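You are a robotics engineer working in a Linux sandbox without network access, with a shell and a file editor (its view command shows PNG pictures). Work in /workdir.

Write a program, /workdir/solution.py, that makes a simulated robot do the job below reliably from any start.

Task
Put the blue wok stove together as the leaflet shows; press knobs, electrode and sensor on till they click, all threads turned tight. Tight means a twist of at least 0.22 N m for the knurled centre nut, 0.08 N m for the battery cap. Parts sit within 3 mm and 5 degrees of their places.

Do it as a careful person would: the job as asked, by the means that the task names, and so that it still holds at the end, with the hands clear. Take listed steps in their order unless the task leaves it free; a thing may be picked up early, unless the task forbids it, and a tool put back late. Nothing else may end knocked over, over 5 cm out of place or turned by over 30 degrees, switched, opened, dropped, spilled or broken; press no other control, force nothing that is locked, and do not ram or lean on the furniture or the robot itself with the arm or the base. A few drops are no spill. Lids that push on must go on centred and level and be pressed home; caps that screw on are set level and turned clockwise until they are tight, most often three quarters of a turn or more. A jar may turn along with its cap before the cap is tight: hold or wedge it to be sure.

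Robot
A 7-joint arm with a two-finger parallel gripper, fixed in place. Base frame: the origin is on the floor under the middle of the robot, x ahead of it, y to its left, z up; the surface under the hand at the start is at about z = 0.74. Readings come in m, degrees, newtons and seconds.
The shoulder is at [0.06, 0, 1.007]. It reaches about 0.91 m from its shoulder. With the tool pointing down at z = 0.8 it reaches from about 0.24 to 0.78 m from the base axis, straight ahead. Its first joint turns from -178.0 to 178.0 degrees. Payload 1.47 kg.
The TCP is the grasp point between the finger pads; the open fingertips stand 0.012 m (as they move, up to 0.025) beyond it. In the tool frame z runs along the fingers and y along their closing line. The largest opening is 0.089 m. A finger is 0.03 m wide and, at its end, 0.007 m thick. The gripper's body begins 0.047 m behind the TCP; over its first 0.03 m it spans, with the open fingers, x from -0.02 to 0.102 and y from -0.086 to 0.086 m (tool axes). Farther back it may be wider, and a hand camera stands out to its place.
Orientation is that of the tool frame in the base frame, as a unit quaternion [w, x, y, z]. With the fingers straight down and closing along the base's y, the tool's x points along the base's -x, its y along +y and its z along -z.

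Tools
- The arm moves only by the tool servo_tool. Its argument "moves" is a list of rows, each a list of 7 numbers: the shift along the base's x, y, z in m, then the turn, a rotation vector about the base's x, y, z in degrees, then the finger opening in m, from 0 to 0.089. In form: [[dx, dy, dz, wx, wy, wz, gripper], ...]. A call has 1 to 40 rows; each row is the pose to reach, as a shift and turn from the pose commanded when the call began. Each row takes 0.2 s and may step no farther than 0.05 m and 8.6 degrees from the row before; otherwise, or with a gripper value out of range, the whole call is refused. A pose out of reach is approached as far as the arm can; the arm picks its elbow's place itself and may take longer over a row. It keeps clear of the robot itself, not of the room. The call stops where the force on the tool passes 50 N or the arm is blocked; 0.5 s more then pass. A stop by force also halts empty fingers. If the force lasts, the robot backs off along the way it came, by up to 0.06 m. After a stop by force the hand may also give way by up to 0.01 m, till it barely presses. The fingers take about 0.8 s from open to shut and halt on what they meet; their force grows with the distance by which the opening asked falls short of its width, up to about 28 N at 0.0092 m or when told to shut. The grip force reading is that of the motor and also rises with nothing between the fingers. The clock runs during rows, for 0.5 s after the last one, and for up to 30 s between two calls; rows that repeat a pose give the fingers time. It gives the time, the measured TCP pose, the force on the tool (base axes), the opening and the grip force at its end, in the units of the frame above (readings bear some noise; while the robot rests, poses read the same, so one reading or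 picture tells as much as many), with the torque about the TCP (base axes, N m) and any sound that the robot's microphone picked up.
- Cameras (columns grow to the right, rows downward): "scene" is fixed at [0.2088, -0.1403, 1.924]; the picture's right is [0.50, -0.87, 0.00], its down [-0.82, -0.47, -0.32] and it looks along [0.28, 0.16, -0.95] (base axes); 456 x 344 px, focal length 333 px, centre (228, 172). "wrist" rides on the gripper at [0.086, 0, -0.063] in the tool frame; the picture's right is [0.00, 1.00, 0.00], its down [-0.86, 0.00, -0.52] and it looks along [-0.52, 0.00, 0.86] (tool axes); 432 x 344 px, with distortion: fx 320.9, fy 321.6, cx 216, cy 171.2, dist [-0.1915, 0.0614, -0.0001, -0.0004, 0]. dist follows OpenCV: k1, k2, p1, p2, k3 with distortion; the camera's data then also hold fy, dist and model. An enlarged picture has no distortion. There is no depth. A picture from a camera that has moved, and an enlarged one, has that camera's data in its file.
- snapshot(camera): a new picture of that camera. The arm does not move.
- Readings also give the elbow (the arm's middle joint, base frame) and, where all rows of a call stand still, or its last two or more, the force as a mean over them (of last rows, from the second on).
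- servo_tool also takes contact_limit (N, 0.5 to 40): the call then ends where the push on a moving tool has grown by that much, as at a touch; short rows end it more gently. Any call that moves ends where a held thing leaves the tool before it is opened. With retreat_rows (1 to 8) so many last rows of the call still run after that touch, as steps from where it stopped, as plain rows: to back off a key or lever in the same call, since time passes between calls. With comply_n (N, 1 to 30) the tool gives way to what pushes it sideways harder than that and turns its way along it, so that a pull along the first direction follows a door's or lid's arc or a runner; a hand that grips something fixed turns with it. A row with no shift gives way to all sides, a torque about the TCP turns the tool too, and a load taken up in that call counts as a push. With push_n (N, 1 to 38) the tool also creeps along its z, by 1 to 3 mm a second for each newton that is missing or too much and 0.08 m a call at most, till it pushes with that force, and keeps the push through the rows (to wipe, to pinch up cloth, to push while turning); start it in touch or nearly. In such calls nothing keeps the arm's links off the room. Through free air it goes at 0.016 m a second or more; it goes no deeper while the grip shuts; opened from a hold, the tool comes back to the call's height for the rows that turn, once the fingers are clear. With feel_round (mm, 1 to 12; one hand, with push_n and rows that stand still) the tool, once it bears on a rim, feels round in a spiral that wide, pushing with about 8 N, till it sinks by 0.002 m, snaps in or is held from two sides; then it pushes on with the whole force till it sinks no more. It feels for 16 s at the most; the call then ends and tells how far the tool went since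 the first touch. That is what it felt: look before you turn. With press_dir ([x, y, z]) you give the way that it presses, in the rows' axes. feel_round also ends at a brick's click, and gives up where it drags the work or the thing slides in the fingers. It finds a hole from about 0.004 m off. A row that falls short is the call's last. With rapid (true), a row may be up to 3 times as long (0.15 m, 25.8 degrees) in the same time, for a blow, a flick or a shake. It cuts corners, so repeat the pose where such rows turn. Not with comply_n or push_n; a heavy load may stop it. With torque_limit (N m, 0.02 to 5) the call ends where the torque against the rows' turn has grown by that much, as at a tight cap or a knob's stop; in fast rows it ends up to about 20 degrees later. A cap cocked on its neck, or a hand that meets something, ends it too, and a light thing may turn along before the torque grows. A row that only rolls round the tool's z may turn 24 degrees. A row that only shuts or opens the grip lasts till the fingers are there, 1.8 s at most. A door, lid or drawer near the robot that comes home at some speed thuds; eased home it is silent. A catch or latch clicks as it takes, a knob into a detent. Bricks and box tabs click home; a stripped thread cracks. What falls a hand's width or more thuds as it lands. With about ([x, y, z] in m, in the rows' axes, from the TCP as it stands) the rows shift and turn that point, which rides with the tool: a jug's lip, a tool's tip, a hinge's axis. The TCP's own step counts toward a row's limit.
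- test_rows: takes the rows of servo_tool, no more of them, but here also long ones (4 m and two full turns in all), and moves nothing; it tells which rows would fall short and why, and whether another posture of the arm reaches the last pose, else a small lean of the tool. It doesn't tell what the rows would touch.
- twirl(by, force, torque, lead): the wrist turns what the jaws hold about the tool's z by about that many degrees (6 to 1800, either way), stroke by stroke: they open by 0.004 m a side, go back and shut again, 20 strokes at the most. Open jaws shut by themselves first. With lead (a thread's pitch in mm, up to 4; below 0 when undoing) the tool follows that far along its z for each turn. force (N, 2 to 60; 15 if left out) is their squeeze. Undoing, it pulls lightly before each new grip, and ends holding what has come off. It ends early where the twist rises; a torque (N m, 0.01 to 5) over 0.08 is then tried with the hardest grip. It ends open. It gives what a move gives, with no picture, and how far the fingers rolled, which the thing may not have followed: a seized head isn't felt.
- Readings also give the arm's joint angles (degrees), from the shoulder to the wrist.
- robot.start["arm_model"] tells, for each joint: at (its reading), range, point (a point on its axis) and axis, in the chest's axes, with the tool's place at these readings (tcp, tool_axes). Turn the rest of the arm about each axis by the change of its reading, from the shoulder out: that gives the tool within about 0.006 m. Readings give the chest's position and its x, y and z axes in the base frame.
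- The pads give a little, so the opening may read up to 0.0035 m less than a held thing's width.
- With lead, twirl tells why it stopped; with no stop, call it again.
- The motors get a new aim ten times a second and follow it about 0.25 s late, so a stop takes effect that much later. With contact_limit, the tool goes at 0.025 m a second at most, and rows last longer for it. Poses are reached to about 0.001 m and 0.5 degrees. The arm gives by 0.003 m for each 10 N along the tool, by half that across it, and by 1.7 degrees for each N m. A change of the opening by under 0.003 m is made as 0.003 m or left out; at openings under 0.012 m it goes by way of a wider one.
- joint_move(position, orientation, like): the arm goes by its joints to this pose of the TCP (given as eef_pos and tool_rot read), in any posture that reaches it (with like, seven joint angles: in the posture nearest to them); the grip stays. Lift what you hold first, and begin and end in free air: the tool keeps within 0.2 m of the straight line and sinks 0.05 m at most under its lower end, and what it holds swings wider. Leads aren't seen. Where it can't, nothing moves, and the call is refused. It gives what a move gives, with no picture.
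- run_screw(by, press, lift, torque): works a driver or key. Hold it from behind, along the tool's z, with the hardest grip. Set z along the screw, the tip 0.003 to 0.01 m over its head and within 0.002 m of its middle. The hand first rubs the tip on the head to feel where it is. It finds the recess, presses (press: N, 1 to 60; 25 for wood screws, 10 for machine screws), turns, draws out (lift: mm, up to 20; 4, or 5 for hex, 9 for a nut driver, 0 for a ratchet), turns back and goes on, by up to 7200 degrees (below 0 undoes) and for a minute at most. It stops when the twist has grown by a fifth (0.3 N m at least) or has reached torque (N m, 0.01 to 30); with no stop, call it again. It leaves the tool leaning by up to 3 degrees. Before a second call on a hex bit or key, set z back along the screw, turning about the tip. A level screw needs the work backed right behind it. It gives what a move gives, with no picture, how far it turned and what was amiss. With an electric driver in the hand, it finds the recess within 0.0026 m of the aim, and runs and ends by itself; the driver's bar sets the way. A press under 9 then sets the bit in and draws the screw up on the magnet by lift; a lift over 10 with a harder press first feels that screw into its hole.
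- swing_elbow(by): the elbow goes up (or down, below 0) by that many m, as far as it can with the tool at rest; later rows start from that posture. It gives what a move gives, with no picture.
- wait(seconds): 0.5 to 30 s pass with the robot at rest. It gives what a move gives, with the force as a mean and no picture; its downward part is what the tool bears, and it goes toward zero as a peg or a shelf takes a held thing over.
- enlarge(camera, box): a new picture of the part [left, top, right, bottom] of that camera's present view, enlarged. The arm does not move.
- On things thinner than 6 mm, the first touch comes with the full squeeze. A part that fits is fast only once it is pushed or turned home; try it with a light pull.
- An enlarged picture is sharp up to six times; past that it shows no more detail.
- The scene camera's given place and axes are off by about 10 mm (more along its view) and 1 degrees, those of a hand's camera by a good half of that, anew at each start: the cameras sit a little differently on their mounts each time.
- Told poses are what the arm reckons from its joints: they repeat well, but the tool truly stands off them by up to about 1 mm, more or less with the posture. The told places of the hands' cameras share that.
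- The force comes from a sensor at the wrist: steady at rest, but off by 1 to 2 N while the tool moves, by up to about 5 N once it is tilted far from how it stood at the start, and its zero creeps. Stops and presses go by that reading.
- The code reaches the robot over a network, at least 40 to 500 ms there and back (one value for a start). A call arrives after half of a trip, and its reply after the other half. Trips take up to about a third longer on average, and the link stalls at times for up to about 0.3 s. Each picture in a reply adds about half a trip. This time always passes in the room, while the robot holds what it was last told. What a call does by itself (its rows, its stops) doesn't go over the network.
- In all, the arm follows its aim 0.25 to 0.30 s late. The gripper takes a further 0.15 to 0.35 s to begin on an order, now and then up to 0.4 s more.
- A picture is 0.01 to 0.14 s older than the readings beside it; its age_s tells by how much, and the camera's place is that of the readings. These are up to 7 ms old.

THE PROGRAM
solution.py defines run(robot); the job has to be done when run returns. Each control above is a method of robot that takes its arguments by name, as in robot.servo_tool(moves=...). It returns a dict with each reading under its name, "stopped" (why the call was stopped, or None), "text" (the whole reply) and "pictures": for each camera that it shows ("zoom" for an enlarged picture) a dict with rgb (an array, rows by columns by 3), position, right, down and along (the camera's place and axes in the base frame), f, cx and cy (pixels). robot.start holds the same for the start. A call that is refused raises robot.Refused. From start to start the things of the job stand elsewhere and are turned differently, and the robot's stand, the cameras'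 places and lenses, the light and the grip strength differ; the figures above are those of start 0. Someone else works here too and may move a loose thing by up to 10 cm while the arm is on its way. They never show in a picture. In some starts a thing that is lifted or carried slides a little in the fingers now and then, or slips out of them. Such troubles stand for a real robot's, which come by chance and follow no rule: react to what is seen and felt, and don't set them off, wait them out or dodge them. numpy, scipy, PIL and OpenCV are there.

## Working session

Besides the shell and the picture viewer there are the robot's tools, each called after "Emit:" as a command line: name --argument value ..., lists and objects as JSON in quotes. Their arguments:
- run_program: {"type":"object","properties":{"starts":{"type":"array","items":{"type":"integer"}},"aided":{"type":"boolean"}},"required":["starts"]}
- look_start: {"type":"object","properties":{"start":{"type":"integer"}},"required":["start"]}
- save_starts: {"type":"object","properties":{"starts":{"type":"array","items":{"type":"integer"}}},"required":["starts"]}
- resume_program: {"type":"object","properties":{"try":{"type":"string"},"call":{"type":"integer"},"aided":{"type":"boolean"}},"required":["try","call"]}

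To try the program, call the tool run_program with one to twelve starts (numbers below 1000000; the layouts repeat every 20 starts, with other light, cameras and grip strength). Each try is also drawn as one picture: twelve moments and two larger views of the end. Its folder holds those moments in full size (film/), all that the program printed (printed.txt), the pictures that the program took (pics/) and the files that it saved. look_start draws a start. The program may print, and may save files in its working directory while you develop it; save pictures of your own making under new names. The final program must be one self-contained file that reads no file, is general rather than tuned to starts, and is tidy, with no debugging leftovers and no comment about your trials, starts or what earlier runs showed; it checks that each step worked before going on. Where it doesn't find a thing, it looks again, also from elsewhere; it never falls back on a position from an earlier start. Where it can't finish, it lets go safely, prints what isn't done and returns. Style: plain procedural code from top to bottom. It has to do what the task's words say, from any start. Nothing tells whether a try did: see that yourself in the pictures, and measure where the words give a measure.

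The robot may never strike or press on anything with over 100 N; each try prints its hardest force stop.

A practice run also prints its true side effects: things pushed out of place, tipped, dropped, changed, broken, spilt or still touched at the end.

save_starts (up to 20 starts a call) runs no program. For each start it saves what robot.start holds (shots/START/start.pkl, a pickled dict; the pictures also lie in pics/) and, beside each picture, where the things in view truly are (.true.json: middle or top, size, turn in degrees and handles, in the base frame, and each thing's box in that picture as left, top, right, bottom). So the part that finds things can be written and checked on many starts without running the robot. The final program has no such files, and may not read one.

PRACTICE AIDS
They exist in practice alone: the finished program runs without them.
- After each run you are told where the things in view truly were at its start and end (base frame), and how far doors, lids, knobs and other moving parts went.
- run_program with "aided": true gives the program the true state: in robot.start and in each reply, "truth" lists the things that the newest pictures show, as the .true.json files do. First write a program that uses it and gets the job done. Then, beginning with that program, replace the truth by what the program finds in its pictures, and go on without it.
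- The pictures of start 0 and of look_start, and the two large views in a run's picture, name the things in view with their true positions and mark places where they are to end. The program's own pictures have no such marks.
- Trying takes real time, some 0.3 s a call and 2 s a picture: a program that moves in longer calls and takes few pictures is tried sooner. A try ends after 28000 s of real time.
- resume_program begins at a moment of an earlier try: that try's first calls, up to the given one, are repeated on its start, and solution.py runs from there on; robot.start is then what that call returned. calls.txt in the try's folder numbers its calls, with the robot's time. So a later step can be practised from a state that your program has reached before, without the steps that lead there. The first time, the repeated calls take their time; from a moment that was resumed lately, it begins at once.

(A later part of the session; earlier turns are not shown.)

```bash
cd /workdir && wc -l src/*.py && grep -n "^def " src/p4*.py src/p5*.py
```

```text
    58 src/dbg.py
    87 src/p0_head.py
   229 src/p1_shapes.py
   443 src/p2_vision.py
   282 src/p3_motion.py
   434 src/p4_survey.py
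   948 src/p5_job.py
  2481 total
src/p4_survey.py:17:def names_of(kind):
src/p4_survey.py:21:def kind_of(name):
src/p4_survey.py:25:def is_flat(name):
src/p4_survey.py:29:def has_toppled(frame):
src/p4_survey.py:33:def end_for_end(form, frame):
src/p4_survey.py:37:def remember(name, frame, askew=False):
src/p4_survey.py:43:def neighbours(name, frame):
src/p4_survey.py:51:def from_above(place, distance=580):
src/p4_survey.py:59:def table_bearing():
src/p4_survey.py:70:def survey(middle, turns=(-54, -18, 18, 54), radius=520):
src/p4_survey.py:76:def stove_in(shots, guess):
src/p4_survey.py:84:def find_stove(views):
src/p4_survey.py:97:def calibrate(views, guess):
src/p4_survey.py:130:def visible_share(shots, form, frame):
src/p4_survey.py:135:def views_round(stove):
src/p4_survey.py:145:def unoccupied(name, frame):
src/p4_survey.py:157:def standing_poses(name, shots):
src/p4_survey.py:179:def ways_to_lie(name):
src/p4_survey.py:186:def find_toppled(name, shots):
src/p4_survey.py:207:def open_rack_places():
src/p4_survey.py:216:def find_supports(shots, names):
src/p4_survey.py:236:def find_probes(shots, names):
src/p4_survey.py:249:def leaflet_in_doubt(shots):
src/p4_survey.py:259:def find_leaflet(shots):
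src/p4_survey.py:270:def missing(kind=None):
src/p4_survey.py:276:def find_stand(name, kinds, find_contents, shots):
src/p4_survey.py:290:def find_things(shots):
src/p4_survey.py:305:def look_over_table():
src/p4_survey.py:329:def forget_what_has_moved(shots):
src/p4_survey.py:340:def shots_over(place):
src/p4_survey.py:347:def locate(name):
src/p4_survey.py:364:def close_views(place):
src/p4_survey.py:375:def measure_leans(shots):
src/p4_survey.py:388:def find_askew(name):
src/p4_survey.py:414:def find_stove_again():
src/p5_job.py:6:def part(seat, entry, band, width, wall=0.0, play=6.0, touch=8.0, give=0.0):
src/p5_job.py:52:def spec_of(name):
src/p5_job.py:56:def leaflet_order():
src/p5_job.py:70:def seat_of(name):
src/p5_job.py:74:def grip_on(spec, lean, side, shift, cant):
src/p5_job.py:83:def pick_opening(name):
src/p5_job.py:87:def backed_off(hand, distance):
src/p5_job.py:91:def rise_over(name):
src/p5_job.py:96:def cloud_near(frame, without):
src/p5_job.py:101:def awkwardness(hand, opening, rise, cloud):
src/p5_job.py:113:def purchase(grip, band, width):
src/p5_job.py:119:def grips_for(spec, cants):
src/p5_job.py:131:def plan(name, seat, square=False, cants=(0,)):
src/p5_job.py:162:def free_spots(name):
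src/p5_job.py:178:def lose_sight_of(name):
src/p5_job.py:186:def go_beside(name, frame):
src/p5_job.py:194:def inspect(name, seat):
src/p5_job.py:214:def inspect_from_behind(name, seat):
src/p5_job.py:222:def hover_over(name, grip):
src/p5_job.py:248:def take_hold(name, hand):
src/p5_job.py:272:def let_go(name, play=None):
src/p5_job.py:280:def pads():
src/p5_job.py:284:def grasp(name, hand):
src/p5_job.py:311:def comes_free(height, force):
src/p5_job.py:322:def still_held(name):
src/p5_job.py:331:def fit_held(name, shot, guess):
src/p5_job.py:339:def measure_slide(name, view=None):
src/p5_job.py:360:def stove_from_here(view):
src/p5_job.py:376:def feeling_pattern(name, seat):
src/p5_job.py:385:def hand_for(name, seat):
src/p5_job.py:392:def off_centre(name):
src/p5_job.py:398:def carry(name, hand, depth):
src/p5_job.py:410:def settle_in_slot(name, seat):
src/p5_job.py:423:def lower(name, seat, depth, give=0.0):
src/p5_job.py:452:def set_down(name, seat, hand):
src/p5_job.py:469:def ease_down(name, hand):
src/p5_job.py:482:def transfer(name, seat, pick, put):
src/p5_job.py:496:def bring_nearer(name):
src/p5_job.py:504:def hand_on_table(name, frame, lean):
src/p5_job.py:515:def stand_up(name, uprights):
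src/p5_job.py:553:def free_grips(name):
src/p5_job.py:573:def is_steep(hand):
src/p5_job.py:577:def slant_cost(hand, opening, cloud):
src/p5_job.py:589:def way_out(name, seats):
src/p5_job.py:610:def free_from_askew(name, uprights):
src/p5_job.py:629:def set_right(name, uprights):
src/p5_job.py:635:def recover_round_part(name):
src/p5_job.py:648:def recover_support(name):
src/p5_job.py:669:def nudge(name):
src/p5_job.py:699:def put_on_stove(name, hand):
src/p5_job.py:716:def straighten(name):
src/p5_job.py:725:def push_till_click(forces):
src/p5_job.py:737:def upright_hands(place, opening):
src/p5_job.py:742:def press_knob(name):
src/p5_job.py:752:def start_thread(name):
src/p5_job.py:764:def screw_tight(name):
src/p5_job.py:785:def sits_right(name):
src/p5_job.py:800:def fasten(name):
src/p5_job.py:820:def has_landed_on_seat(name):
src/p5_job.py:830:def find_again(name):
src/p5_job.py:840:def stands_ready(name):
src/p5_job.py:856:def may_be_upside_down(name):
src/p5_job.py:861:def fit_part(name):
src/p5_job.py:889:def assemble():
src/p5_job.py:904:def take_last_look():
src/p5_job.py:918:def withdraw():
src/p5_job.py:926:def start_up(robot):
src/p5_job.py:936:def run(robot):
```

```bash
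cd /workdir && cat tmp/x_flip.py; cat src/dbg.py | head -150
```

```text
_ft = find_toppled
def find_toppled(name, shots):
    _ft(name, shots)
    t = state.things.get(name)
    if t and has_toppled(t.frame):
        trace('  DIRECTION', name, round(heading(t.frame[:3, 2])), [(x['yaw'], x['tilt']) for x in state.truth or [] if _TRUE.get(x['name']) == kind_of(name) and x['tilt'] > 45])
        if state.cheat:
            mid = apply(t.frame, t.form.middle)
            remember(name, pose(mid, 180) @ pose(-mid) @ t.frame)
state.cheat = False
def assemble():
    for name in PLACES:
        if kind_of(name) in ('support', 'electrode', 'sensor'): continue
        state.losses = 0
        trace('==', name, state.reply['clock'])
        if name in ('nut', 'battery cap', 'knob 1', 'knob 3'):
            t = state.things[name]
            if hover_over(name, inverse(t.frame) @ plan(name, seat_of(name))[0]):
                remember(name, end_for_end(t.form, t.frame)); state.cheat = True
                for k in range(6):
                    if stands_ready(name): break
                state.cheat = False; state.fallen.add(name)
                trace('DROP', name, k, name in state.things and truth_gap(name, state.things[name].frame), peek(name))
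        t0 = state.reply['clock']
        ok = any(fit_part(name) for _ in range(9))
        if ok: state.fitted.append(name)
        if name in state.fallen: trace('RESULT', name, ok, round(state.reply['clock'] - t0), 's')


# ---- debugging (not part of the final program)
import pickle, time, resource
np.set_printoptions(precision=2, suppress=True, linewidth=200)
_LOG = dict(pictures=[], kept=[], lines=[])
_TRUE = {'wok stove body': 'stove', 'drip pan': 'pan', 'air collar': 'collar', 'burner body': 'burner', 'large flame ring': 'large ring', 'small flame ring': 'small ring', 'burner cap': 'burner cap', 'wind shield': 'shield', 'igniter battery': 'battery', 'pan support': 'support', 'knurled centre nut': 'nut', 'spark electrode': 'electrode', 'flame sensor': 'sensor', 'battery cap': 'battery cap', 'valve knob': 'knob'}
def vec(T): return np.r_[T[:3, 3], Rotation.from_matrix(T[:3, :3]).as_rotvec(degrees=True)]
def trace(*a):
    with open('trace.txt', 'a') as f: print(*a, file=f)
def log_call(r):
    import sys
    f = sys._getframe(2); who = []
    while f and len(who) < 5: who.append(f.f_code.co_name); f = f.f_back
    with open('replies.txt', 'a') as o: print(r['clock'], '<'.join(w for w in who if w not in ('follow', 'move')), np.round(vec(state.hand)[:3] - [0, 0, TABLE], 1), round(hand_yaw(state.hand)), r['ft_force'], r['wrist_torque'], round(state.opening, 1), (r.get('stopped') or '')[:110], file=o)
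def record(picture):
    _LOG['pictures'].append(None)
    with open('pictures.pkl', 'ab') as f: f.write(pickle.dumps(dict(picture, truth=state.truth, cal=state.calibration, wood=getattr(state, 'wood', None), things={k: t.frame for k, t in state.things.items()})))
def keep(shot, label, things):
    _LOG['kept'].append((len(_LOG['pictures']) - 1, label, [([k for k, v in SHAPES.items() if v is f][0], T) for f, T in things]))
def truth_gap(name, frame):
    mid = apply(frame, SHAPES[kind_of(name)].middle)
    c = [t for t in state.truth or [] if _TRUE.get(t['name']) == kind_of(name)]
    if not c: return ''
    t = min(c, key=lambda t: length(np.array(t['centre']) * 1000 - mid))
    return 'TRUE %s tilt %s z %s' % (np.array(t['centre']) * 1000 - mid, t['tilt'], [round(z * 1000 - TABLE) for z in t['foot_top_z']])
class Stop(Exception): pass
def peek(name):
    if state.truth is None: return ''
    r = state.robot.snapshot(camera='scene')
    return [(np.round(np.array(t['centre']) * 1000 - [0, 0, TABLE]), 'tilt', t['tilt']) for t in r.get('truth') or [] if _TRUE.get(t['name']) == kind_of(name)]
def finale():
    if state.truth is None or 'stove' not in state.things: return
    stove = state.things['stove'].frame
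    swing(viewpoint(apply(stove, [-35, 0, 50]), 400, bearing(stove[:3, 3]) + 180, 20))
    T = {(t['name'], tuple(t['centre'])): t for cam in ('scene', 'wrist') for t in state.robot.snapshot(camera=cam).get('truth') or []}.values()
    c = [np.array(t['centre']) * 1000 for t in T if t['name'] == 'wok stove body'][0]
    frame = pose((*(c + 26 * stove[:3, 0])[:2], TABLE), heading(stove[:3, 0]))
    out = []
    for name, place in PLACES.items():
        mid = apply(frame @ place, SHAPES[kind_of(name)].middle)
        c = [t for t in T if _TRUE.get(t['name']) == kind_of(name)]
        if not c: out.append(name + ':?'); continue
        t = min(c, key=lambda t: length(np.array(t['centre']) * 1000 - mid))
        d = np.array(t['centre']) * 1000 - mid
        if length(d) > 1.9 or t['tilt'] > 1: out.append('%s:%s/%s' % (name, np.round(d, 1).tolist(), t['tilt']))
    trace('FINAL', ' '.join(out))
_run = run
def run(robot):
    import traceback
    try: _run(robot)
    except Stop as e:
        trace('STOP', e); print('STOP', e)
    except Exception:
        trace(traceback.format_exc()); print('CRASH', traceback.format_exc()[-600:])
    finally:
        trace('END', state.reply['clock'], 'cpu', round(time.process_time()), 'MB', resource.getrusage(0).ru_maxrss // 1024)
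        pickle.dump(_LOG, open('log.pkl', 'wb'))
```

```bash
cd /workdir && sed -n 1,480p src/p5_job.py
```

```text
# ---------------------------------------------------------------------------------------------
# The parts, and how to hold them
# ---------------------------------------------------------------------------------------------

def part(seat, entry, band, width, wall=0.0, play=6.0, touch=8.0, give=0.0):
    """How a kind of part is handled.

    seat, entry: the height of its foot when it is home, and when it first meets the stove.
    band, width: between which heights over its foot it is gripped, and how wide it is there.
    wall: how far from its axis that is, for a part that is held by its wall.
    play: how much wider the fingers open.
    touch: the force in N that ends its way down.  give: how far it then is still to be driven.
    """
    return SimpleNamespace(seat=seat, entry=entry, band=band, width=width, wall=wall, play=play,
                           touch=touch, give=give)


PARTS = {
    "pan": part(46, 104, (5, 18), 5.6, wall=63, touch=4),
    "collar": part(49, 104, (3, 18), 30),
    "burner": part(67, 104, (17, 28), 35.5),
    "nut": part(95, 104, (3, 14), 33.6, play=9, give=8),
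    "large ring": part(79, 116, (6, 26), 16.8, wall=52.6, touch=5),
    "small ring": part(83, 116, (8, 20), 56, play=4),
    "burner cap": part(109, 116, (2.5, 13), 42),
    "electrode": part(52.3, 64, (22, 42), 13, give=1.5),
    "sensor": part(52.3, 64, (22, 42), 13, give=1.5),
    "shield": part(40, 108, (34, 60), 5.5, wall=94.85, touch=4),
    "support": part(40, 66, (72, 100), 6, touch=5),
    FALLEN: part(40, 66, (58, 74), 20, touch=5),
    "battery": part(40, 72, (35, 50), 14.4),
    "battery cap": part(64, 90, (14, 31), 29.6, play=9, give=4),
    "knob": part(47, 60, (4, 19), 33.4, touch=16),
}
TIGHT = {"nut": 0.32, "battery cap": 0.13}
COVERED = ["pan", "collar", "burner", "nut", "battery"]
PITCH = 2.0
SUPPORT_POISE = -7.0
UNSEEN_SLIDE = 28
RUN_IN, FIRST_LIFT = 40, 12
STROKE = 110
ROUNDS, ATTEMPTS = 3, 4
LEANS = (0, 7, -7, 14, -14, 20, -20, 26, -26, 32, -32, 38, 44, 50)
SHIFTS = (0, 6, -6, 10, -10)
SLANTS = (15, 30, -30, 42, -42, 54, -54)

# A fallen support is held high on its leg, or else where one of these takes that place to.
LIMBS = [pose(), pose((0, 0, -20)), step([-93, 0, 87, 0, 90, 0]), pose((0, 0, -45))]


def spec_of(name):
    return PARTS[kind_of(name)]


def leaflet_order():
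    """The parts in the leaflet's order, each with its place on the stove."""
    order = [(name, pose()) for name in ("pan", "collar", "burner", "nut", "large ring",
                                         "small ring", "burner cap")]
    order += [(name, pose((*place, 0))) for name, place in SOCKETS.items()]
    order += [("shield", pose()), *zip(names_of("support"), SLOTS)]
    order += [(name, pose((*TUBE, 0))) for name in ("battery", "battery cap")]
    order += [(name, pose((*place, 0))) for name, place in zip(names_of("knob"), VALVES)]
    return {name: raised(place, spec_of(name).seat) for name, place in order}


PLACES = leaflet_order()


def seat_of(name):
    return state.things["stove"].frame @ PLACES[name]


def grip_on(spec, lean, side, shift, cant):
    """The hand's pose in the frame of a part that it holds; no finger goes under the band."""
    middle, angle = np.mean(spec.band), np.radians(lean)
    depth = (middle - spec.band[0] - 16 * abs(np.sin(angle))) / np.cos(angle)
    height = middle + (spec.width / 2 + 7) * abs(np.sin(np.radians(cant)))
    return (pose((shift, side * spec.wall, height), axes=hand_axes(0, lean) @ turn([cant, 0, 0]))
            @ pose((0, 0, depth - fingertips(spec.width))))


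def pick_opening(name):
    return spec_of(name).width + (8 if state.things[name].askew else 14)


def backed_off(hand, distance):
    return hand @ pose((0, 0, -distance))


def rise_over(name):
    """How far the hand must rise from its grip on a part to be clear of it."""
    return state.things[name].form.height - spec_of(name).band[0] + 25


def cloud_near(frame, without):
    cloud = cloud_without(without)
    return cloud[length(cloud[:, :2] - frame[:2, 3]) < 270]


def awkwardness(hand, opening, rise, cloud):
    """A cost for coming down to a pose from a height over it; infinite if that cannot be done."""
    if not (reachable(hand) and reachable(raised(hand, rise))):
        return np.inf
    gap = min(clearance(raised(hand, height), opening, cloud) for height in (0, 30))
    if gap < 0.7:
        return np.inf
    roll = abs(wrist_roll(hand) - 180)
    stretch = max(0, 15 - spare_reach(raised(hand, rise + 30)))
    return 20 / min(gap, 16) + roll / 120 + max(0, roll - 140) / 5 + stretch / 5


def purchase(grip, band, width):
    """How much of a stretch of the z axis lies between the pads."""
    x, _, z = apply(inverse(grip), grid([0], [0], np.arange(*band, 0.5))).T
    return 0.5 * np.sum((np.abs(x) < 14.5) & (z < fingertips(width)))


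def grips_for(spec, cants):
    """The ways to hold a part, with a cost for leaning and for a small hold, cheapest first."""
    grips = []
    sides, shifts = ((1, -1), [0]) if spec.wall else ([0], SHIFTS)
    for lean, side, shift, cant in grid(LEANS, sides, shifts, cants):
        grip = grip_on(spec, lean, side, shift, cant)
        hold = purchase(grip, spec.band, spec.width)
        if hold >= 4:
            grips.append((abs(lean) / 4 + abs(shift) / 4 + abs(cant) + 20 / hold, grip))
    return sorted(grips, key=lambda item: item[0])


def plan(name, seat, square=False, cants=(0,)):
    """The best hand poses for taking a part and for putting it at a seat, or None."""
    thing, spec = state.things[name], spec_of(name)
    near_thing, near_seat = cloud_near(thing.frame, name), cloud_near(seat, name)
    spins = [pose(yaw=yaw) for yaw in range(0, 360, 5)]
    if is_flat(name):
        spins = [pose((SUPPORT_POISE, 0, 0), yaw) for yaw in (0, 180)]
    best, best_cost = None, np.inf
    for cost, grip in grips_for(spec, cants)[:1 if square else None]:
        if cost + 5 > best_cost:
            break
        picks, puts = ([frame @ spin @ grip for spin in spins] for frame in (thing.frame, seat))
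        pick_costs = np.array([awkwardness(hand, pick_opening(name), rise_over(name), near_thing)
                               for hand in picks])
        if np.isinf(pick_costs).all():
            continue
        rise = spec.entry - spec.seat + 25
        put_costs = [awkwardness(hand, spec.width + spec.play, rise, near_seat) for hand in puts]
        if square:
            put_costs = np.mean([np.roll(put_costs, n) for n in range(STROKE // 5 + 1)], 0)
        costs = cost + pick_costs[:, None] + put_costs
        if is_flat(name):
            costs[~np.eye(2, dtype=bool)] = np.inf
        if costs.min() < best_cost:
            i, j = np.unravel_index(costs.argmin(), costs.shape)
            best, best_cost = (picks[i], puts[j]), costs.min()
            info = (round(np.degrees(np.arcsin(-grip[0, 2]))), np.sign(grip[1, 3]), round(apply(inverse(grip), [0, 0, np.mean(spec.band)])[0]), round(wrist_roll(picks[i])), round(wrist_roll(puts[j])), round(clearance(picks[i], pick_opening(name), near_thing), 1), round(clearance(puts[j], spec.width + spec.play, near_seat), 1))  #DBG
    trace('  plan', name, best and [float(x) for x in info], round(best_cost, 1))  #DBG
    return best


def free_spots(name):
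    """Poses on the table for a part to stand at, first those most clear and in easy reach."""
    thing = state.things[name]
    places = grid(spread(700, 15), spread(700, 15)) + SHOULDER[:2]
    table_top = cv2.convexHull(state.first_places)
    places = places[[cv2.pointPolygonTest(table_top, tuple(place), False) > 0 for place in places]]
    room = cKDTree(cloud_without(name)[:, :2]).query(places)[0] - thing.form.radius
    costs = (3 * np.maximum(90 - room, 0) + np.abs(length(places - SHOULDER[:2]) - 450) / 2
             + length(places - thing.frame[:2, 3]) / 10)
    return [pose((*place, TABLE)) for place in places[np.argsort(costs)[:150]]]


# ---------------------------------------------------------------------------------------------
# Picking up and putting down
# ---------------------------------------------------------------------------------------------

def lose_sight_of(name):
    """Forget where a thing is, but keep where it first went missing, to look there again."""
    place = state.things.pop(name).frame[:3, 3]
    state.last_seen = state.last_seen if state.losses else place
    state.losses += 1
    trace('  LOST', name, place, peek(name))  #DBG


def go_beside(name, frame):
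    """Bring the camera to where it sees the face of a support."""
    middle = apply(frame, state.things[name].form.middle)
    hand = min((viewpoint(middle, 230, heading(frame[:3, 0]) + side, 0) for side in (90, -90)),
               key=lambda hand: abs(wrist_roll(hand) - 180) - 2 * min(0, spare_reach(hand)))
    travel(within_reach(hand))


def inspect(name, seat):
    """Measure how a part stands at a seat, where it may lean or ride up; tells if it is there."""
    thing, flat = state.things[name], is_flat(name)
    thing.frame = seat
    shot = look_at(name, 14)
    others = neighbours(name, seat)
    guesses = [seat @ step([0, 0, 0, 0, angle, 0]) for angle in spread(15 if flat else 0, 1)]
    found = []
    for heights in ([0], range(4, 16, 2 if flat else 1)):
        shifts = grid(spread(5 if flat else 3, 1), spread(3, 1), heights) @ seat[:3, :3].T
        frame = best_pose(thing.form, guesses, [shot], others, shifts)
        frame = fit(thing.form, frame, [shot], (2, 2, 0, 2, 2, 1 if flat else 0), others)
        found.append((frame, agreement(thing.form, frame, [shot], others)[0]))
    home, riding = found
    thing.frame, score = riding if riding[1] > 1.15 * home[1] + 0.02 else home
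    trace('  ended' if length((seat - seat_of(name))[:3, 3]) < 5 else '  side', apply(thing.frame, thing.form.middle) - apply(seat, thing.form.middle), round(tilt(thing.frame), 1), round(score, 2), truth_gap(name, thing.frame))  #DBG
    keep(shot, name + ' ended', [(thing.form, thing.frame)])  #DBG
    return score > 0.25


def inspect_from_behind(name, seat):
    """Take a second look at a part, from the other side."""
    middle = apply(seat, state.things[name].form.middle)
    hands = [viewpoint(middle, 250, hand_yaw(state.hand) + angle, 0) for angle in (180, 120, -120)]
    hand = next(filter(reachable, hands), None)
    return hand is not None and travel(hand) and inspect(name, seat)


def hover_over(name, grip):
    """Come down to just over a part and see exactly where it is; tells if it is there."""
    thing = state.things[name]
    if is_flat(name) and tilt(thing.frame) < 1:
        go_beside(name, thing.frame)
        if not inspect(name, thing.frame):
            return False
    if not travel(raised(thing.frame @ grip, rise_over(name))):
        return False
    shot = look_at(name)
    others = neighbours(name, thing.frame)
    if is_flat(name):
        frame = fit(thing.form, thing.frame, [shot], (0, 2, 0, 0, 0, 2), others)
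    else:
        yaws = spread(12, 3) if has_toppled(thing.frame) else (0,)
        frame, _ = settle(thing.form, thing.frame, [shot], others, 5, 0.7, yaws)
    score = agreement(thing.form, frame, [shot], others)[0]
    trace('  hover', vec(inverse(thing.frame) @ frame)[[0, 1, 5]], round(score, 2), truth_gap(name, frame))  #DBG
    keep(shot, name + ' hover', [(thing.form, frame)])  #DBG
    if score < 0.2:
        return False
    thing.frame = frame
    move_exactly(raised(frame @ grip, rise_over(name) - 20))
    return True


def take_hold(name, hand):
    """Shut the fingers on a part, coming from above, or along the fingers if it lies askew.

    A fallen support is so thin that the fingertips go right down to the table for it.
    """
    thing, spec = state.things[name], spec_of(name)
    grip = inverse(thing.frame) @ hand
    state.asked = pick_opening(name)
    if not (travel(backed_off(hand, RUN_IN)) if thing.askew else hover_over(name, grip)):
        return False
    hand = raised(thing.frame @ grip, -2.5 if name == FALLEN and not thing.askew else 0)
    move(hand, 4, contact_limit=7)
    trace('  down', vec(inverse(hand) @ state.hand), state.force)  #DBG
    if arrived(hand, 3):
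        state.slipped = False
        set_opening(0)
        state.shut_on = state.opening
        trace('  shut', round(state.opening, 1), state.force)  #DBG
        if holding() and abs(state.opening - spec.width) < 4:
            return True
    let_go(name)
    return False


def let_go(name, play=None):
    spec = spec_of(name)
    set_opening(max(spec.width, state.opening if holding() else 0) + (play or spec.play))
    if name == FALLEN or state.things[name].askew:
        move(backed_off(state.hand, RUN_IN), 5)
    move(within_reach(raised(state.hand, rise_over(name))), 10)


def pads():
    return state.hand @ pose((0, 0, 15))


def grasp(name, hand):
    """Take hold of a part, and note how it sits in the fingers."""
    if not take_hold(name, hand):
        lose_sight_of(name)
        return False
    thing = state.things[name]
    state.taken_from, state.losses, state.seen_in_hand = thing.frame, 0, None
    if thing.askew:
        state.in_hand = inverse(hand) @ thing.frame
    elif is_flat(name):
        in_hand = inverse(state.hand) @ thing.frame
        face = [0, np.sign(in_hand[1, 1]), 0]
        up = in_hand[:3, 2] * [1, 0, 1] / length(in_hand[[0, 2], 2])
        state.in_hand = pose(in_hand[:3, 3] * [1, 0, 1], axes=np.c_[np.cross(face, up), face, up])
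    else:
        shot = look_at(name)
        others = neighbours(name, thing.frame)
        dragged = 8 if spec_of(name).wall else 2
        thing.frame, _ = settle(thing.form, thing.frame, [shot], others, dragged, 0.5)
        state.in_hand = inverse(state.hand) @ thing.frame
        if not has_toppled(thing.frame):
            state.seen_in_hand = inverse(state.hand) @ fit_held(name, shot, thing.frame)[0]
        trace('  held', vec(inverse(state.taken_from) @ thing.frame)[:2], round(_, 2))  #DBG
        keep(shot, name + ' held', [(thing.form, thing.frame)])  #DBG
    return True


def comes_free(height, force):
    """Lift what is held, unless it is fast; then the hand goes back to where it was."""
    begin = state.hand
    stopped = move(raised(begin, height), height / 7, contact_limit=force)["stopped"]
    fast = holding() and bool(stopped or state.hand[2, 3] < begin[2, 3] + height / 2)
    if fast:
        trace('  fast after', round(state.hand[2, 3] - begin[2, 3], 1), state.force)  #DBG
        move(begin, 2, contact_limit=force + 5)
    return not fast


def still_held(name):
    """Whether a part is still between the fingers."""
    state.things[name].frame = state.hand @ state.in_hand
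    if not holding():
        state.fallen.add(name)
        lose_sight_of(name)
    return holding()


def fit_held(name, shot, guess):
    """The pose near a guess, and its agreement, of a part that can slide between the pads."""
    form = state.things[name].form
    others = neighbours(name, guess)
    frame = fit(form, guess, [shot], (3, 1, 3, 1, 3, 1), others, pads(), reaches=(8, 5, 3, 2))
    return frame, float(agreement(form, frame, [shot], others)[0])


def measure_slide(name, view=None):
    """See how far a part has slid in the fingers, if it is held so that this can be seen."""
    if state.seen_in_hand is None:
        return
    thing, view = state.things[name], view or look()
    before = state.hand @ state.seen_in_hand
    swung = [pads() @ step([0, 0, 0, 0, angle, 0]) @ inverse(pads()) @ before
             for angle in spread(12, 3)]
    shifts = grid(spread(7, 0.7), [0], np.arange(-4, 15, 0.7)) @ state.hand[:3, :3].T
    thing.frame = best_pose(thing.form, swung, [view], neighbours(name, before), shifts)
    shot = look(np.vstack([apply(frame, thing.form.hull) for frame in (before, thing.frame)]), 8)
    unmoved, slid = fit_held(name, shot, before), fit_held(name, shot, thing.frame)
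    seen = slid[0] if slid[1] > 1.1 * unmoved[1] + 0.02 else unmoved[0]
    slide = inverse(state.hand) @ seen @ inverse(state.seen_in_hand)
    if length((seen - before)[:3, 3]) > 0.8 or length(turn_between(before, seen)) > 0.8:
        state.in_hand, state.seen_in_hand = slide @ state.in_hand, slide @ state.seen_in_hand
    thing.frame = state.hand @ state.in_hand
    trace('  slide', vec(pose((0, 0, -15)) @ slide @ pose((0, 0, 15))), round(unmoved[1], 2), round(slid[1], 2), truth_gap(name, thing.frame))  #DBG
    keep(shot, name + ' carried', [(thing.form, seen)])  #DBG


def stove_from_here(view):
    """The stove's pose as a picture from close by shows it, or None if it has been moved."""
    stove = state.things["stove"]
    others = neighbours("stove", stove.frame)
    nudges = grid(spread(2, 0.5), spread(2, 0.5), [0])
    frame = best_pose(stove.form, [stove.frame], [view], others, nudges)
    frame = fit(stove.form, frame, [view], (1, 1, 0, 0, 0, 0.1), others, pose(state.hand[:3, 3]))
    shifts = grid(spread(105, 3), spread(105, 3), [0])
    scores = agreement(stove.form, frame, [view], others, shifts)
    here, elsewhere = scores[length(shifts) < 1].max(), scores[length(shifts) > 5].max()
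    trace('  stove', vec(inverse(stove.frame) @ frame)[[0, 1, 5]], round(here, 2), round(here / elsewhere, 2))  #DBG
    keep(view, 'stove', [(stove.form, frame)])  #DBG
    state.stove_in_doubt = here < 1.2 * elsewhere
    return None if state.stove_in_doubt else frame


def feeling_pattern(name, seat):
    """The poses round its seat at which a part is tried in turn, if it meets a rim."""
    if is_flat(name):
        return [seat @ pose((x, y, 0))
                for y in (0, 2, -2) for x in (-1, 2, 5, 8, -4, -7, -10, -13, 11, 14)]
    return [seat] * 2 + [pose(radius * towards(hand_yaw(state.hand) + angle)) @ seat
                         for radius in (1.3, 2.6, 3.9) for angle in (0, 180, 90, 270)]


def hand_for(name, seat):
    """The hand's pose that brings a held part to a seat; a round part keeps its turn."""
    if not is_flat(name):
        seat = seat @ pose(yaw=heading((inverse(seat) @ state.hand @ state.in_hand)[:3, 0]))
    return seat @ inverse(state.in_hand)


def off_centre(name):
    """Whether a part sits so askew in the fingers that the wrist cannot turn it on its axis."""
    middle = apply(state.in_hand, state.things[name].form.middle)
    return length(middle[:2]) > 1.5 or tilt(state.in_hand) < 177.5


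def carry(name, hand, depth):
    """Take a held part to where it hangs over a seat that lies some depth down.

    A support comes down a little outside of that, as its foot may have swung towards the shield.
    """
    over = raised(hand, depth + 22)
    if is_flat(name):
        over = raised(pose(14 * (hand @ state.in_hand)[:3, 0]) @ hand, depth + 3 + UNSEEN_SLIDE)
    arrived_there = travel(over, name)
    return still_held(name) and arrived_there


def settle_in_slot(name, seat):
    """If a slot hems in a held support's foot, let it swing the support upright; tells if so."""
    begin, across, hand = state.hand, seat[:3, 1], hand_for(name, seat)
    pushes = [across @ move(pose(shift * across) @ begin, 2)["ft_force"] for shift in (5, -5)]
    hemmed_in = pushes[1] - pushes[0] > 2.5
    trace('  hemmed', round(pushes[1] - pushes[0], 1))  #DBG
    move(raised(hand, begin[2, 3] - hand[2, 3]) if hemmed_in else begin, 2)
    if hemmed_in:
        move(raised(hand, -4), 2, contact_limit=spec_of(name).touch)
        trace('  righted', round(state.hand[2, 3] - hand[2, 3], 1))  #DBG
    return hemmed_in


def lower(name, seat, depth, give=0.0):
    """Let a held part down to a seat, trying all round it if the part meets a rim.

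    The camera sees only the edge of a held support and cannot tell how it has slid or swung, so
    unless that goes straight home, the hand feels whether its foot is in the slot.
    """
    unseen_slide = UNSEEN_SLIDE if is_flat(name) else 0
    for attempt, aim in enumerate(feeling_pattern(name, seat)):
        if attempt:
            measure_slide(name)
        hand = hand_for(name, aim)
        move_exactly(raised(hand, depth + 3 + unseen_slide))
        for _ in range(2):
            if not holding() or state.hand[2, 3] < hand[2, 3] + give + 2.5:
                break
            move(raised(hand, -4), 2, contact_limit=spec_of(name).touch)
        height = state.hand[2, 3] - hand[2, 3] - give
        trace('  lowered', np.round((inverse(seat) @ aim)[:3, 3], 1) + 0.0, vec(inverse(hand) @ state.hand)[:2], round(height, 1), state.force)  #DBG
        seated = height < 2.5
        if is_flat(name) and holding() and (attempt or not seated):
            seated = height < depth - 2 and settle_in_slot(name, seat)
        if not still_held(name):
            return False
        if seated:
            return True
        move(raised(state.hand, hand[2, 3] + depth + 4 + unseen_slide - state.hand[2, 3]), 5)
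    return False


def set_down(name, seat, hand):
    """Put a held part on the table or back in its stand, and let go of it."""
    in_stand = seat[2, 3] > TABLE + 4 and not has_toppled(seat)
    if not (grip_unchanged() and carry(name, hand, 22 if in_stand else 6)):
        if holding():
            ease_down(name, hand)
        return
    measure_slide(name)
    if not (in_stand and lower(name, seat, 22)) and holding():
        hand = hand_for(name, seat)
        move_exactly(raised(hand, max(10, state.hand[2, 3] - hand[2, 3] - 18)))
        move(raised(hand, -4), 2, contact_limit=spec_of(name).touch)
    if name in state.things and still_held(name):
        let_go(name)
        remember(name, seat)


def ease_down(name, hand):
    """Lower a part that hangs askew in the fingers until it touches, and let go of it there."""
    trace('  EASE DOWN', state.opening)  #DBG
    hanging = 2 * state.things[name].form.radius
    if length((state.hand - hand)[:2, 3]) > 10:
        state.in_hand, state.shut_on = pose((0, 0, hanging)) @ state.in_hand, state.opening
        travel(raised(hand, hanging + 20), name)
    move(raised(state.hand, hand[2, 3] - state.hand[2, 3]), 5, contact_limit=10)
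    state.things[name].frame = hand @ state.in_hand
    let_go(name, play=25)
    lose_sight_of(name)
```

```bash
cd /workdir && sed -n 480,950p src/p5_job.py
```

```text
def transfer(name, seat, pick, put):
    """Take a part with the hand at one pose, and set it down at a seat with the hand at another."""
    if not grasp(name, pick):
        return
    askew = state.things[name].askew
    if not comes_free(FIRST_LIFT if askew else 35, 15):
        let_go(name)
        return
    if askew:
        move(backed_off(state.hand, RUN_IN), 5, contact_limit=15)
    if still_held(name):
        set_down(name, seat, put)


def bring_nearer(name):
    """Move a part to where the hand can take it squarely."""
    spot = free_spots(name)[0]
    hands = plan(name, spot, cants=(0, 3, -3, 5, -5))
    if hands:
        transfer(name, spot, *hands)


def hand_on_table(name, frame, lean):
    """The hand's pose on a toppled part, with the fingertips' lowest point just over the table.

    That point keeps far enough from the part's foot for the fingers not to reach much past it.
    """
    spec, hand = spec_of(name), pose(axes=hand_axes(heading(frame[:3, 2]), lean))
    x, y, _ = apply(frame, [0, 0, max(np.mean(spec.band), 18.5)])
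    lowest = apply(hand, [-16 * np.sign(lean), 0, fingertips(spec.width)])
    return pose([x, y, TABLE + 1.5] - lowest) @ hand


def stand_up(name, uprights):
    """Stand a toppled part at one of some poses, gripped from over its top on the robot's side.

    A part that does not lie right for this is first laid down so that it does. Tells if there is
    a way to do either.
    """
    thing, cloud = state.things[name], cloud_without(name)
    frame, top = thing.frame, heading(thing.frame[:3, 2])

    def cost(*hands):
        return sum(awkwardness(hand, pick_opening(name), 45, cloud) + (180 - tilt(hand)) / 10
                   for hand in hands)

    def laid(spot, angle=0):
        here = pose((*apply(frame, thing.form.middle)[:2], 0), top)
        return pose((*spot[:2, 3], 0), bearing(spot[:3, 3]) + 180 + angle) @ inverse(here) @ frame

    def best_way(picks, seats):
        ways = [(seat, pick, seat @ inverse(frame) @ pick) for pick in picks for seat in seats]
        way = min(ways, key=lambda way: cost(*way[1:]))
        return way if np.isfinite(cost(*way[1:])) else None

    way = None
    if abs(wrap(top - bearing(frame[:3, 3]))) > 150:
        way = best_way([hand_on_table(name, frame, lean) for lean in (45, 51, 57)], uprights)
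    if way is None:
        spot = min(free_spots(name), key=lambda spot: cost(hand_on_table(name, laid(spot), 51)))
        for limb in LIMBS[:None if name == FALLEN else 1]:
            picks = [hand_on_table(name, frame @ limb, lean) @ pose(yaw=roll)
                     for lean in SLANTS for roll in (0, 180)]
            for angles in ([0], [22, -22]):
                way = way or best_way(picks, [laid(spot, angle) for angle in angles])
    trace('  STAND UP', way and (round(tilt(way[0])), way[0][:2, 3], round(180 - tilt(way[1])), round(cost(*way[1:]), 1)), round(wrap(heading(frame[:3, 2]) - bearing(frame[:3, 3]))))  #DBG
    if way:
        transfer(name, *way)
    return bool(way)


def free_grips(name):
    """All sorts of ways to hold a part that lies askew, each with a cost for a small hold."""
    spec = spec_of(name)
    if name == FALLEN:
        pinches = [limb @ pose((0, 0, np.mean(spec.band)), yaw)
                   for limb in LIMBS for yaw in (90, -90)]
    elif is_flat(name):
        pinches = [pose((x, 0, z), yaw) for yaw in (0, 180)
                   for x, z in ((SUPPORT_POISE, 88), (0, 65), (0, 45))]
    else:
        pinches = [pose(yaw=yaw) @ pose((0, side * spec.wall, np.mean(spec.band)))
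                   for yaw in range(0, 360, 15) for side in ((1, -1) if spec.wall else [0])]
    grips, band = [], np.array(spec.band) - np.mean(spec.band)
    for lean, shift, depth in grid(spread(165, 15), spread(14, 7), range(-3, 11, 3)):
        grip = pose(axes=hand_axes(0, lean)) @ pose((shift, 0, depth - fingertips(spec.width)))
        hold = purchase(backed_off(grip, 2), band, spec.width)
        grips += [(abs(shift) / 6 + 30 / hold, pinch @ grip) for pinch in pinches if hold >= 4]
    return grips


def is_steep(hand):
    return tilt(hand) > 124 and abs(hand[2, 1]) < 0.6


def slant_cost(hand, opening, cloud):
    """A cost for reaching in to a pose along the fingers and out again; infinite if barred."""
    gap = 16
    for lift, back in grid((0, FIRST_LIFT), (0, RUN_IN, 25, 12)):
        aim = backed_off(raised(hand, lift), back)
        gap = min(gap, clearance(aim, opening, cloud)) if reachable(aim) else 0
        if gap < 0.7:
            return np.inf
    roll = abs(wrist_roll(hand) - 180)
    return 12 / gap + roll / 120 + (180 - tilt(hand)) / 15 + 8 * abs(hand[2, 1])


def way_out(name, seats):
    """The cost, seat and hand poses of the best way to take a part that lies askew to a seat."""
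    thing, opening = state.things[name], pick_opening(name)
    near, own = cloud_near(thing.frame, name), apply(thing.frame, thing.form.hull)
    picks = []
    for cost, grip in free_grips(name):
        hand = thing.frame @ grip
        if is_steep(hand) and clearance(hand, opening, own) > 0.7:
            picks.append((cost + slant_cost(hand, opening, near), grip))
    picks = sorted((pick for pick in picks if pick[0] < np.inf), key=lambda pick: pick[0])
    ways = [(np.inf,)]
    for extra, seat in seats:
        near = cloud_near(seat, name)
        for cost, grip in [(cost, grip) for cost, grip in picks if is_steep(seat @ grip)][:30]:
            cost += extra + slant_cost(seat @ grip, opening, near)
            ways.append((cost, seat, thing.frame @ grip, seat @ grip))
    best = min(ways, key=lambda way: way[0])
    trace('  WAY OUT', name, len(picks), round(best[0], 1), len(best) > 1 and (np.round(best[1][:3, 3]).tolist(), round(tilt(best[1])), round(180 - tilt(best[2])), round(180 - tilt(best[3])), np.round(apply(inverse(thing.frame) @ best[2], [0, 0, fingertips(spec_of(name).width)])).tolist()))  #DBG
    return best


def free_from_askew(name, uprights):
    """Stand a part that lies askew at one of some poses, or else lay it flat on the table.

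    Tells if there is a way to do either. The x axis of a round part is taken to point down.
    """
    thing, seats = state.things[name], [(0, seat) for seat in uprights]
    thing.askew = True
    if thing.form is not SHAPES["support"]:
        thing.frame = thing.frame @ pose(yaw=heading(-thing.frame[2, :3]))
    if kind_of(name) in (FALLEN, *TOPPLING):
        spot, middle = free_spots(name)[0][:2, 3], thing.form.height / 2
        seats += [(6, pose((*spot, 8), yaw) @ pose((-middle, 0, 0)) @ rest)
                  for yaw in range(0, 360, 20) for rest in ways_to_lie(name)]
    _, *way = way_out(name, seats)
    if way:
        transfer(name, *way)
    return bool(way)


def set_right(name, uprights):
    thing = state.things[name]
    lies_flat = not thing.askew and tilt(thing.frame) < 135
    return (lies_flat and stand_up(name, uprights)) or free_from_askew(name, uprights)


def recover_round_part(name):
    """Stand a probe in its socket, or another round part on the table; tells if there is a way."""
    if name in SOCKETS:
        place = raised(seat_of(name), spec_of(name).give)
    else:
        place = raised(free_spots(name)[0], 3.5)
    if not set_right(name, [place @ pose(yaw=yaw) for yaw in range(0, 360, 10)]):
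        return False
    if name in state.things and (name not in SOCKETS or has_toppled(state.things[name].frame)):
        lose_sight_of(name)
    return True


def recover_support(name):
    """Stand a support in the rack or in its own slot; tells if there is a way.

    Held by its leg, it goes only as deep into that slot as the shield allows.
    """
    seat = seat_of(name)
    in_rack = [state.things["rack"].frame @ place @ pose(yaw=yaw)
               for place in open_rack_places() for yaw in (0, 180)]
    if state.things[name].askew and free_from_askew(name, in_rack + [seat]):
        return True
    state.things[FALLEN] = state.things.pop(name)
    has_way = set_right(FALLEN, in_rack + [raised(seat, 14)])
    if FALLEN in state.things:
        thing = state.things[name] = state.things.pop(FALLEN)
        if length((thing.frame - raised(seat, 14))[:3, 3]) < 1:
            thing.frame = seat
        elif has_way and has_toppled(thing.frame):
            lose_sight_of(name)
    return has_way


def nudge(name):
    """Push a part that cannot be gripped towards open table, with the tips of the shut fingers."""
    thing, chance = state.things[name], np.random.default_rng(state.losses)
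    cloud, own = cloud_near(thing.frame, name), apply(thing.frame, thing.form.hull)
    known, pushes = cKDTree(cloud_without(name)[:, :2]), []
    for point in chance.choice(own, 1500):
        ahead, aside = towards(chance.uniform(0, 360)), chance.uniform([-9, -9, -5], [9, 9, -2])
        yaw = heading(ahead) + 90 * chance.integers(4)
        hand = raised(pose(point + aside, yaw, DOWN), fingertips(0))
        way = [pose(ahead * distance) @ hand for distance in range(-30, 41, 10)]
        if (reachable(raised(way[0], 40)) and reachable(way[-1]) and clearance(hand, 0, own) == 0
                and min(clearance(raised(way[0], height), 0, own) for height in (0, 20, 40)) > 3
                and all(clearance(aim, 0, cloud) > 1.5 for aim in way + [raised(way[0], 40)])):
            room = known.query((own + 50 * ahead)[:, :2])[0].mean()
            miss = abs(np.cross(ahead, hand[:3, 3] - own.mean(0))[2])
            pushes.append((room - miss / 2, way[0], way[-1]))
    trace('  NUDGE', name, len(pushes), pushes and [np.round(np.r_[p[0], p[1][:3, 3] - own.mean(0), heading((p[2] - p[1])[:, 3])]).tolist() for p in [max(pushes, key=lambda push: push[0])]])  #DBG
    if pushes:
        _, begin, end = max(pushes, key=lambda push: push[0])
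        set_opening(0)
        if travel(raised(begin, 40)) and not move(begin, 4, contact_limit=5)["stopped"]:
            move(end, 4, contact_limit=5)
            move(begin, 10, contact_limit=5)
        rise_clear()


# ---------------------------------------------------------------------------------------------
# Fitting and fastening
# ---------------------------------------------------------------------------------------------

def put_on_stove(name, hand):
    """Set a held part on its place; it is still held afterwards, unless it has slipped out."""
    spec = spec_of(name)
    depth = spec.entry - spec.seat
    if not carry(name, hand, depth):
        state.stove_in_doubt = grip_unchanged()
        return False
    view = look()
    stove = stove_from_here(view)
    if stove is None:
        return False
    measure_slide(name, view)
    if name in TIGHT and off_centre(name):
        return False
    return lower(name, stove @ PLACES[name], depth, spec.give)


def straighten(name):
    """Set a held support that leans in its slot upright, without taking it out."""
    hand = hand_for(name, seat_of(name))
    move(raised(hand, 6), 2, contact_limit=15)
    move(raised(hand, -4), 2, contact_limit=spec_of(name).touch)
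    trace('  STRAIGHTENED', vec(inverse(hand) @ state.hand), state.force)  #DBG
    return still_held(name)


def push_till_click(forces):
    """Push straight down, harder each time, until the part clicks home."""
    begin = state.hand
    for attempt, force in enumerate(forces):
        if not state.clicked:
            if attempt:
                move(raised(begin, 2), 5)
            move(raised(begin, -32), 0.9 if attempt else 1.5, contact_limit=force)
            trace('  pushed', force, round(state.hand[2, 3] - TABLE, 1), state.force)  #DBG
    return state.clicked


def upright_hands(place, opening):
    """The poses all round of a hand that points straight down with its fingertips at a place."""
    return [raised(pose(place, yaw, DOWN), fingertips(opening)) for yaw in range(0, 360, 5)]


def press_knob(name):
    """Press a knob home with the tips of the shut fingers."""
    thing = state.things[name]
    cloud = cloud_near(thing.frame, name)
    hand = min(upright_hands(apply(thing.frame, [0, 0, thing.form.height]), 0),
               key=lambda hand: awkwardness(raised(hand, -3), 0, 30, cloud))
    set_opening(0)
    return travel(raised(hand, 8)) and push_till_click((36, 40))


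def start_thread(name):
    """Turn a held nut or cap under a light push, until a pull shows that its thread has taken."""
    begin = state.hand
    for _ in range(3):
        move(state.hand @ pose(yaw=STROKE), push_n=4, torque_limit=TIGHT[name])
        trace('  started', round(state.hand[2, 3] - begin[2, 3], 1), round(wrap(hand_yaw(begin) - hand_yaw(state.hand))), state.force, state.reply['stopped'])  #DBG
        if not comes_free(7, 9):
            return True
        move_exactly(raised(begin, 2))
    return False


def screw_tight(name):
    """Turn a held nut or cap clockwise, stroke by stroke, until it twice resists the full twist."""
    spec, begin = spec_of(name), state.hand
    if not start_thread(name):
        return False
    begin = raised(begin, state.hand[2, 3] - begin[2, 3])
    left = max(0, apply(state.hand, state.in_hand[:3, 3])[2] - seat_of(name)[2, 3])
    turned_by, stops = 0.0, 0
    for _ in range(round(360 * spec.give / PITCH / STROKE) + 8):
        set_opening(spec.width + spec.play)
        move_exactly(raised(begin, -min(PITCH * turned_by / 360, left)))
        reply = note(state.robot.twirl(by=STROKE, force=20, torque=TIGHT[name], lead=PITCH))
        turned_by += wrap(hand_yaw(begin) - hand_yaw(state.hand))
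        stops = stops + 1 if "torque" in (reply["stopped"] or "") else 0
        if stops == 2:
            break
    set_opening(spec.width + spec.play)
    trace('  screwed', round(turned_by + STROKE), stops, round(left, 1))  #DBG
    return stops == 2


def sits_right(name):
    """Look at a part that has been let go, and tell whether it is at its place."""
    thing = state.things[name]
    if is_flat(name):
        go_beside(name, seat_of(name))
    stove = stove_from_here(look())
    seat = seat_of(name) if stove is None else stove @ PLACES[name]
    if not (inspect(name, seat) or inspect_from_behind(name, seat)):
        lose_sight_of(name)
        return False
    gap = apply(thing.frame, thing.form.middle) - apply(seat, thing.form.middle)
    upright = tilt(thing.frame) < (2 if is_flat(name) else 3.5)
    return length(gap[:2]) < 2.7 and abs(gap[2]) < 3 and upright


def fasten(name):
    """Let go of a part that has been put on, after making it fast in its own way."""
    state.clicked = False
    if name in TIGHT:
        fast = screw_tight(name)
    else:
        fast = name not in SOCKETS or push_till_click((25, 35))
    if not fast and holding():
        return False
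    let_go(name)
    if kind_of(name) == "knob":
        fast = press_knob(name)
        move(raised(state.hand, 25), 10)
        set_opening(60)
    if fast and (name in SOCKETS or kind_of(name) == "knob"):
        state.things[name].frame = seat_of(name)
        return True
    return sits_right(name) and fast


def has_landed_on_seat(name):
    """Whether a part that went missing over its seat has come down on it."""
    seat = seat_of(name)
    if state.last_seen is not None and length(state.last_seen[:2] - seat[:2, 3]) < 30:
        remember(name, seat)
        if not inspect_from_behind(name, seat):
            del state.things[name]
    return name in state.things


def find_again(name):
    """Search for a part; one that keeps getting lost may not be lying the way it seems to."""
    state.asked = WIDE_OPEN
    rise_clear()
    searches = [locate, has_landed_on_seat, find_askew]
    if state.losses and state.losses % 2 == 0:
        searches.reverse()
    return any(search(name) for search in searches)


def stands_ready(name):
    """Whether a part stands where it is known to; if not, a step is taken towards that."""
    if name in state.things and state.things[name].askew:
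        lose_sight_of(name)
    if name not in state.things and not find_again(name):
        trace('  NOT FOUND', name)  #DBG
        return False
    thing = state.things[name]
    if not (thing.askew or has_toppled(thing.frame)):
        return True
    has_way = recover_support(name) if is_flat(name) else recover_round_part(name)
    if not has_way and state.losses > 1:
        nudge(name)
    return False


def may_be_upside_down(name):
    """Whether a part that would not go on may have fallen on its closed top."""
    return name in state.fallen and kind_of(name) in (*TIGHT, "knob") and not state.stove_in_doubt


def fit_part(name):
    """One attempt at taking a part, putting it on the stove and fastening it there."""
    if (state.stove_in_doubt and not find_stove_again()) or not stands_ready(name):
        return False
    hands = plan(name, seat_of(name), square=name in TIGHT)
    if hands is None:
        bring_nearer(name)
        return False
    if not grasp(name, hands[0]):
        return False
    from_seat = length((state.taken_from - seat_of(name))[:2, 3])
    if is_flat(name) and from_seat < 12:
        placed = straighten(name)
    elif comes_free(35, 15):
        placed = still_held(name) and put_on_stove(name, hands[1])
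    else:
        placed = from_seat < 4
    if placed and fasten(name):
        return True
    if holding() and grip_unchanged() and not comes_free(35, 15):
        let_go(name)
    elif name in state.things and state.asked == 0 and still_held(name):
        set_down(name, state.taken_from, hands[0])
        if name in state.things and may_be_upside_down(name):
            remember(name, end_for_end(state.things[name].form, state.things[name].frame))
    return False


def assemble():
    """Fit the parts in the leaflet's order, as far as that succeeds.

    Parts of one kind take turns, as one of them may be in the way of another.
    """
    for kind in dict.fromkeys(map(kind_of, PLACES)):
        for name in names_of(kind) * ROUNDS:
            state.losses = 0
            if name not in state.fitted: trace('==', name, state.reply['clock'])  #DBG
            if name not in state.fitted and any(fit_part(name) for _ in range(ATTEMPTS)):
                state.fitted.append(name)
        if not set(names_of(kind)) <= set(state.fitted):
            return


def take_last_look():
    """Look down on the stove, and strike off the parts that should show there but do not."""
    middle = apply(state.things["stove"].frame, [-50, 0, 50])
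    state.asked = WIDE_OPEN
    if travel(within_reach(viewpoint(middle, 420, bearing(middle) + 180, 31.2))):
        shots = [ready(picture) for picture in quarter_pictures()]
        for name in [name for name in state.fitted if name not in COVERED]:
            form, seat = state.things[name].form, seat_of(name)
            _, score = settle(form, seat, shots, neighbours(name, seat), 2, 1)
            trace('  last', name, round(score, 2), vec(inverse(seat) @ _)[:2], truth_gap(name, seat))  #DBG
            if score < 0.1:
                state.fitted.remove(name)


def withdraw():
    """Put down whatever is still held, and take the hand clear."""
    if holding():
        move(raised(state.hand, TABLE + 25 - state.hand[2, 3]), 5, contact_limit=8)
        set_opening(state.opening + 8)
    rise_clear()


def start_up(robot):
    state.robot, state.things, state.fitted = robot, {}, []
    state.offset, state.calibration, state.asked = np.zeros(3), np.eye(4), WIDE_OPEN
    state.last_seen, state.losses, state.fallen = None, 0, set()
    state.stove_in_doubt = state.clicked = state.slipped = False
    wrist = robot.start["pictures"]["wrist"]
    state.picture_size, state.focal = np.array(wrist["rgb"].shape[1::-1], float), wrist["f"]
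    note(robot.start)


def run(robot):
    start_up(robot)
    try:
        if look_over_table():
            assemble()
    except robot.Refused as refusal:
        print("The robot refused a call:", refusal)
    withdraw()
    if state.fitted:
        take_last_look()
    undone = [name for name in PLACES if name not in state.fitted]
    print("Not done: " + ", ".join(undone) if undone else "The stove is put together.")
    finale()  #DBG
```

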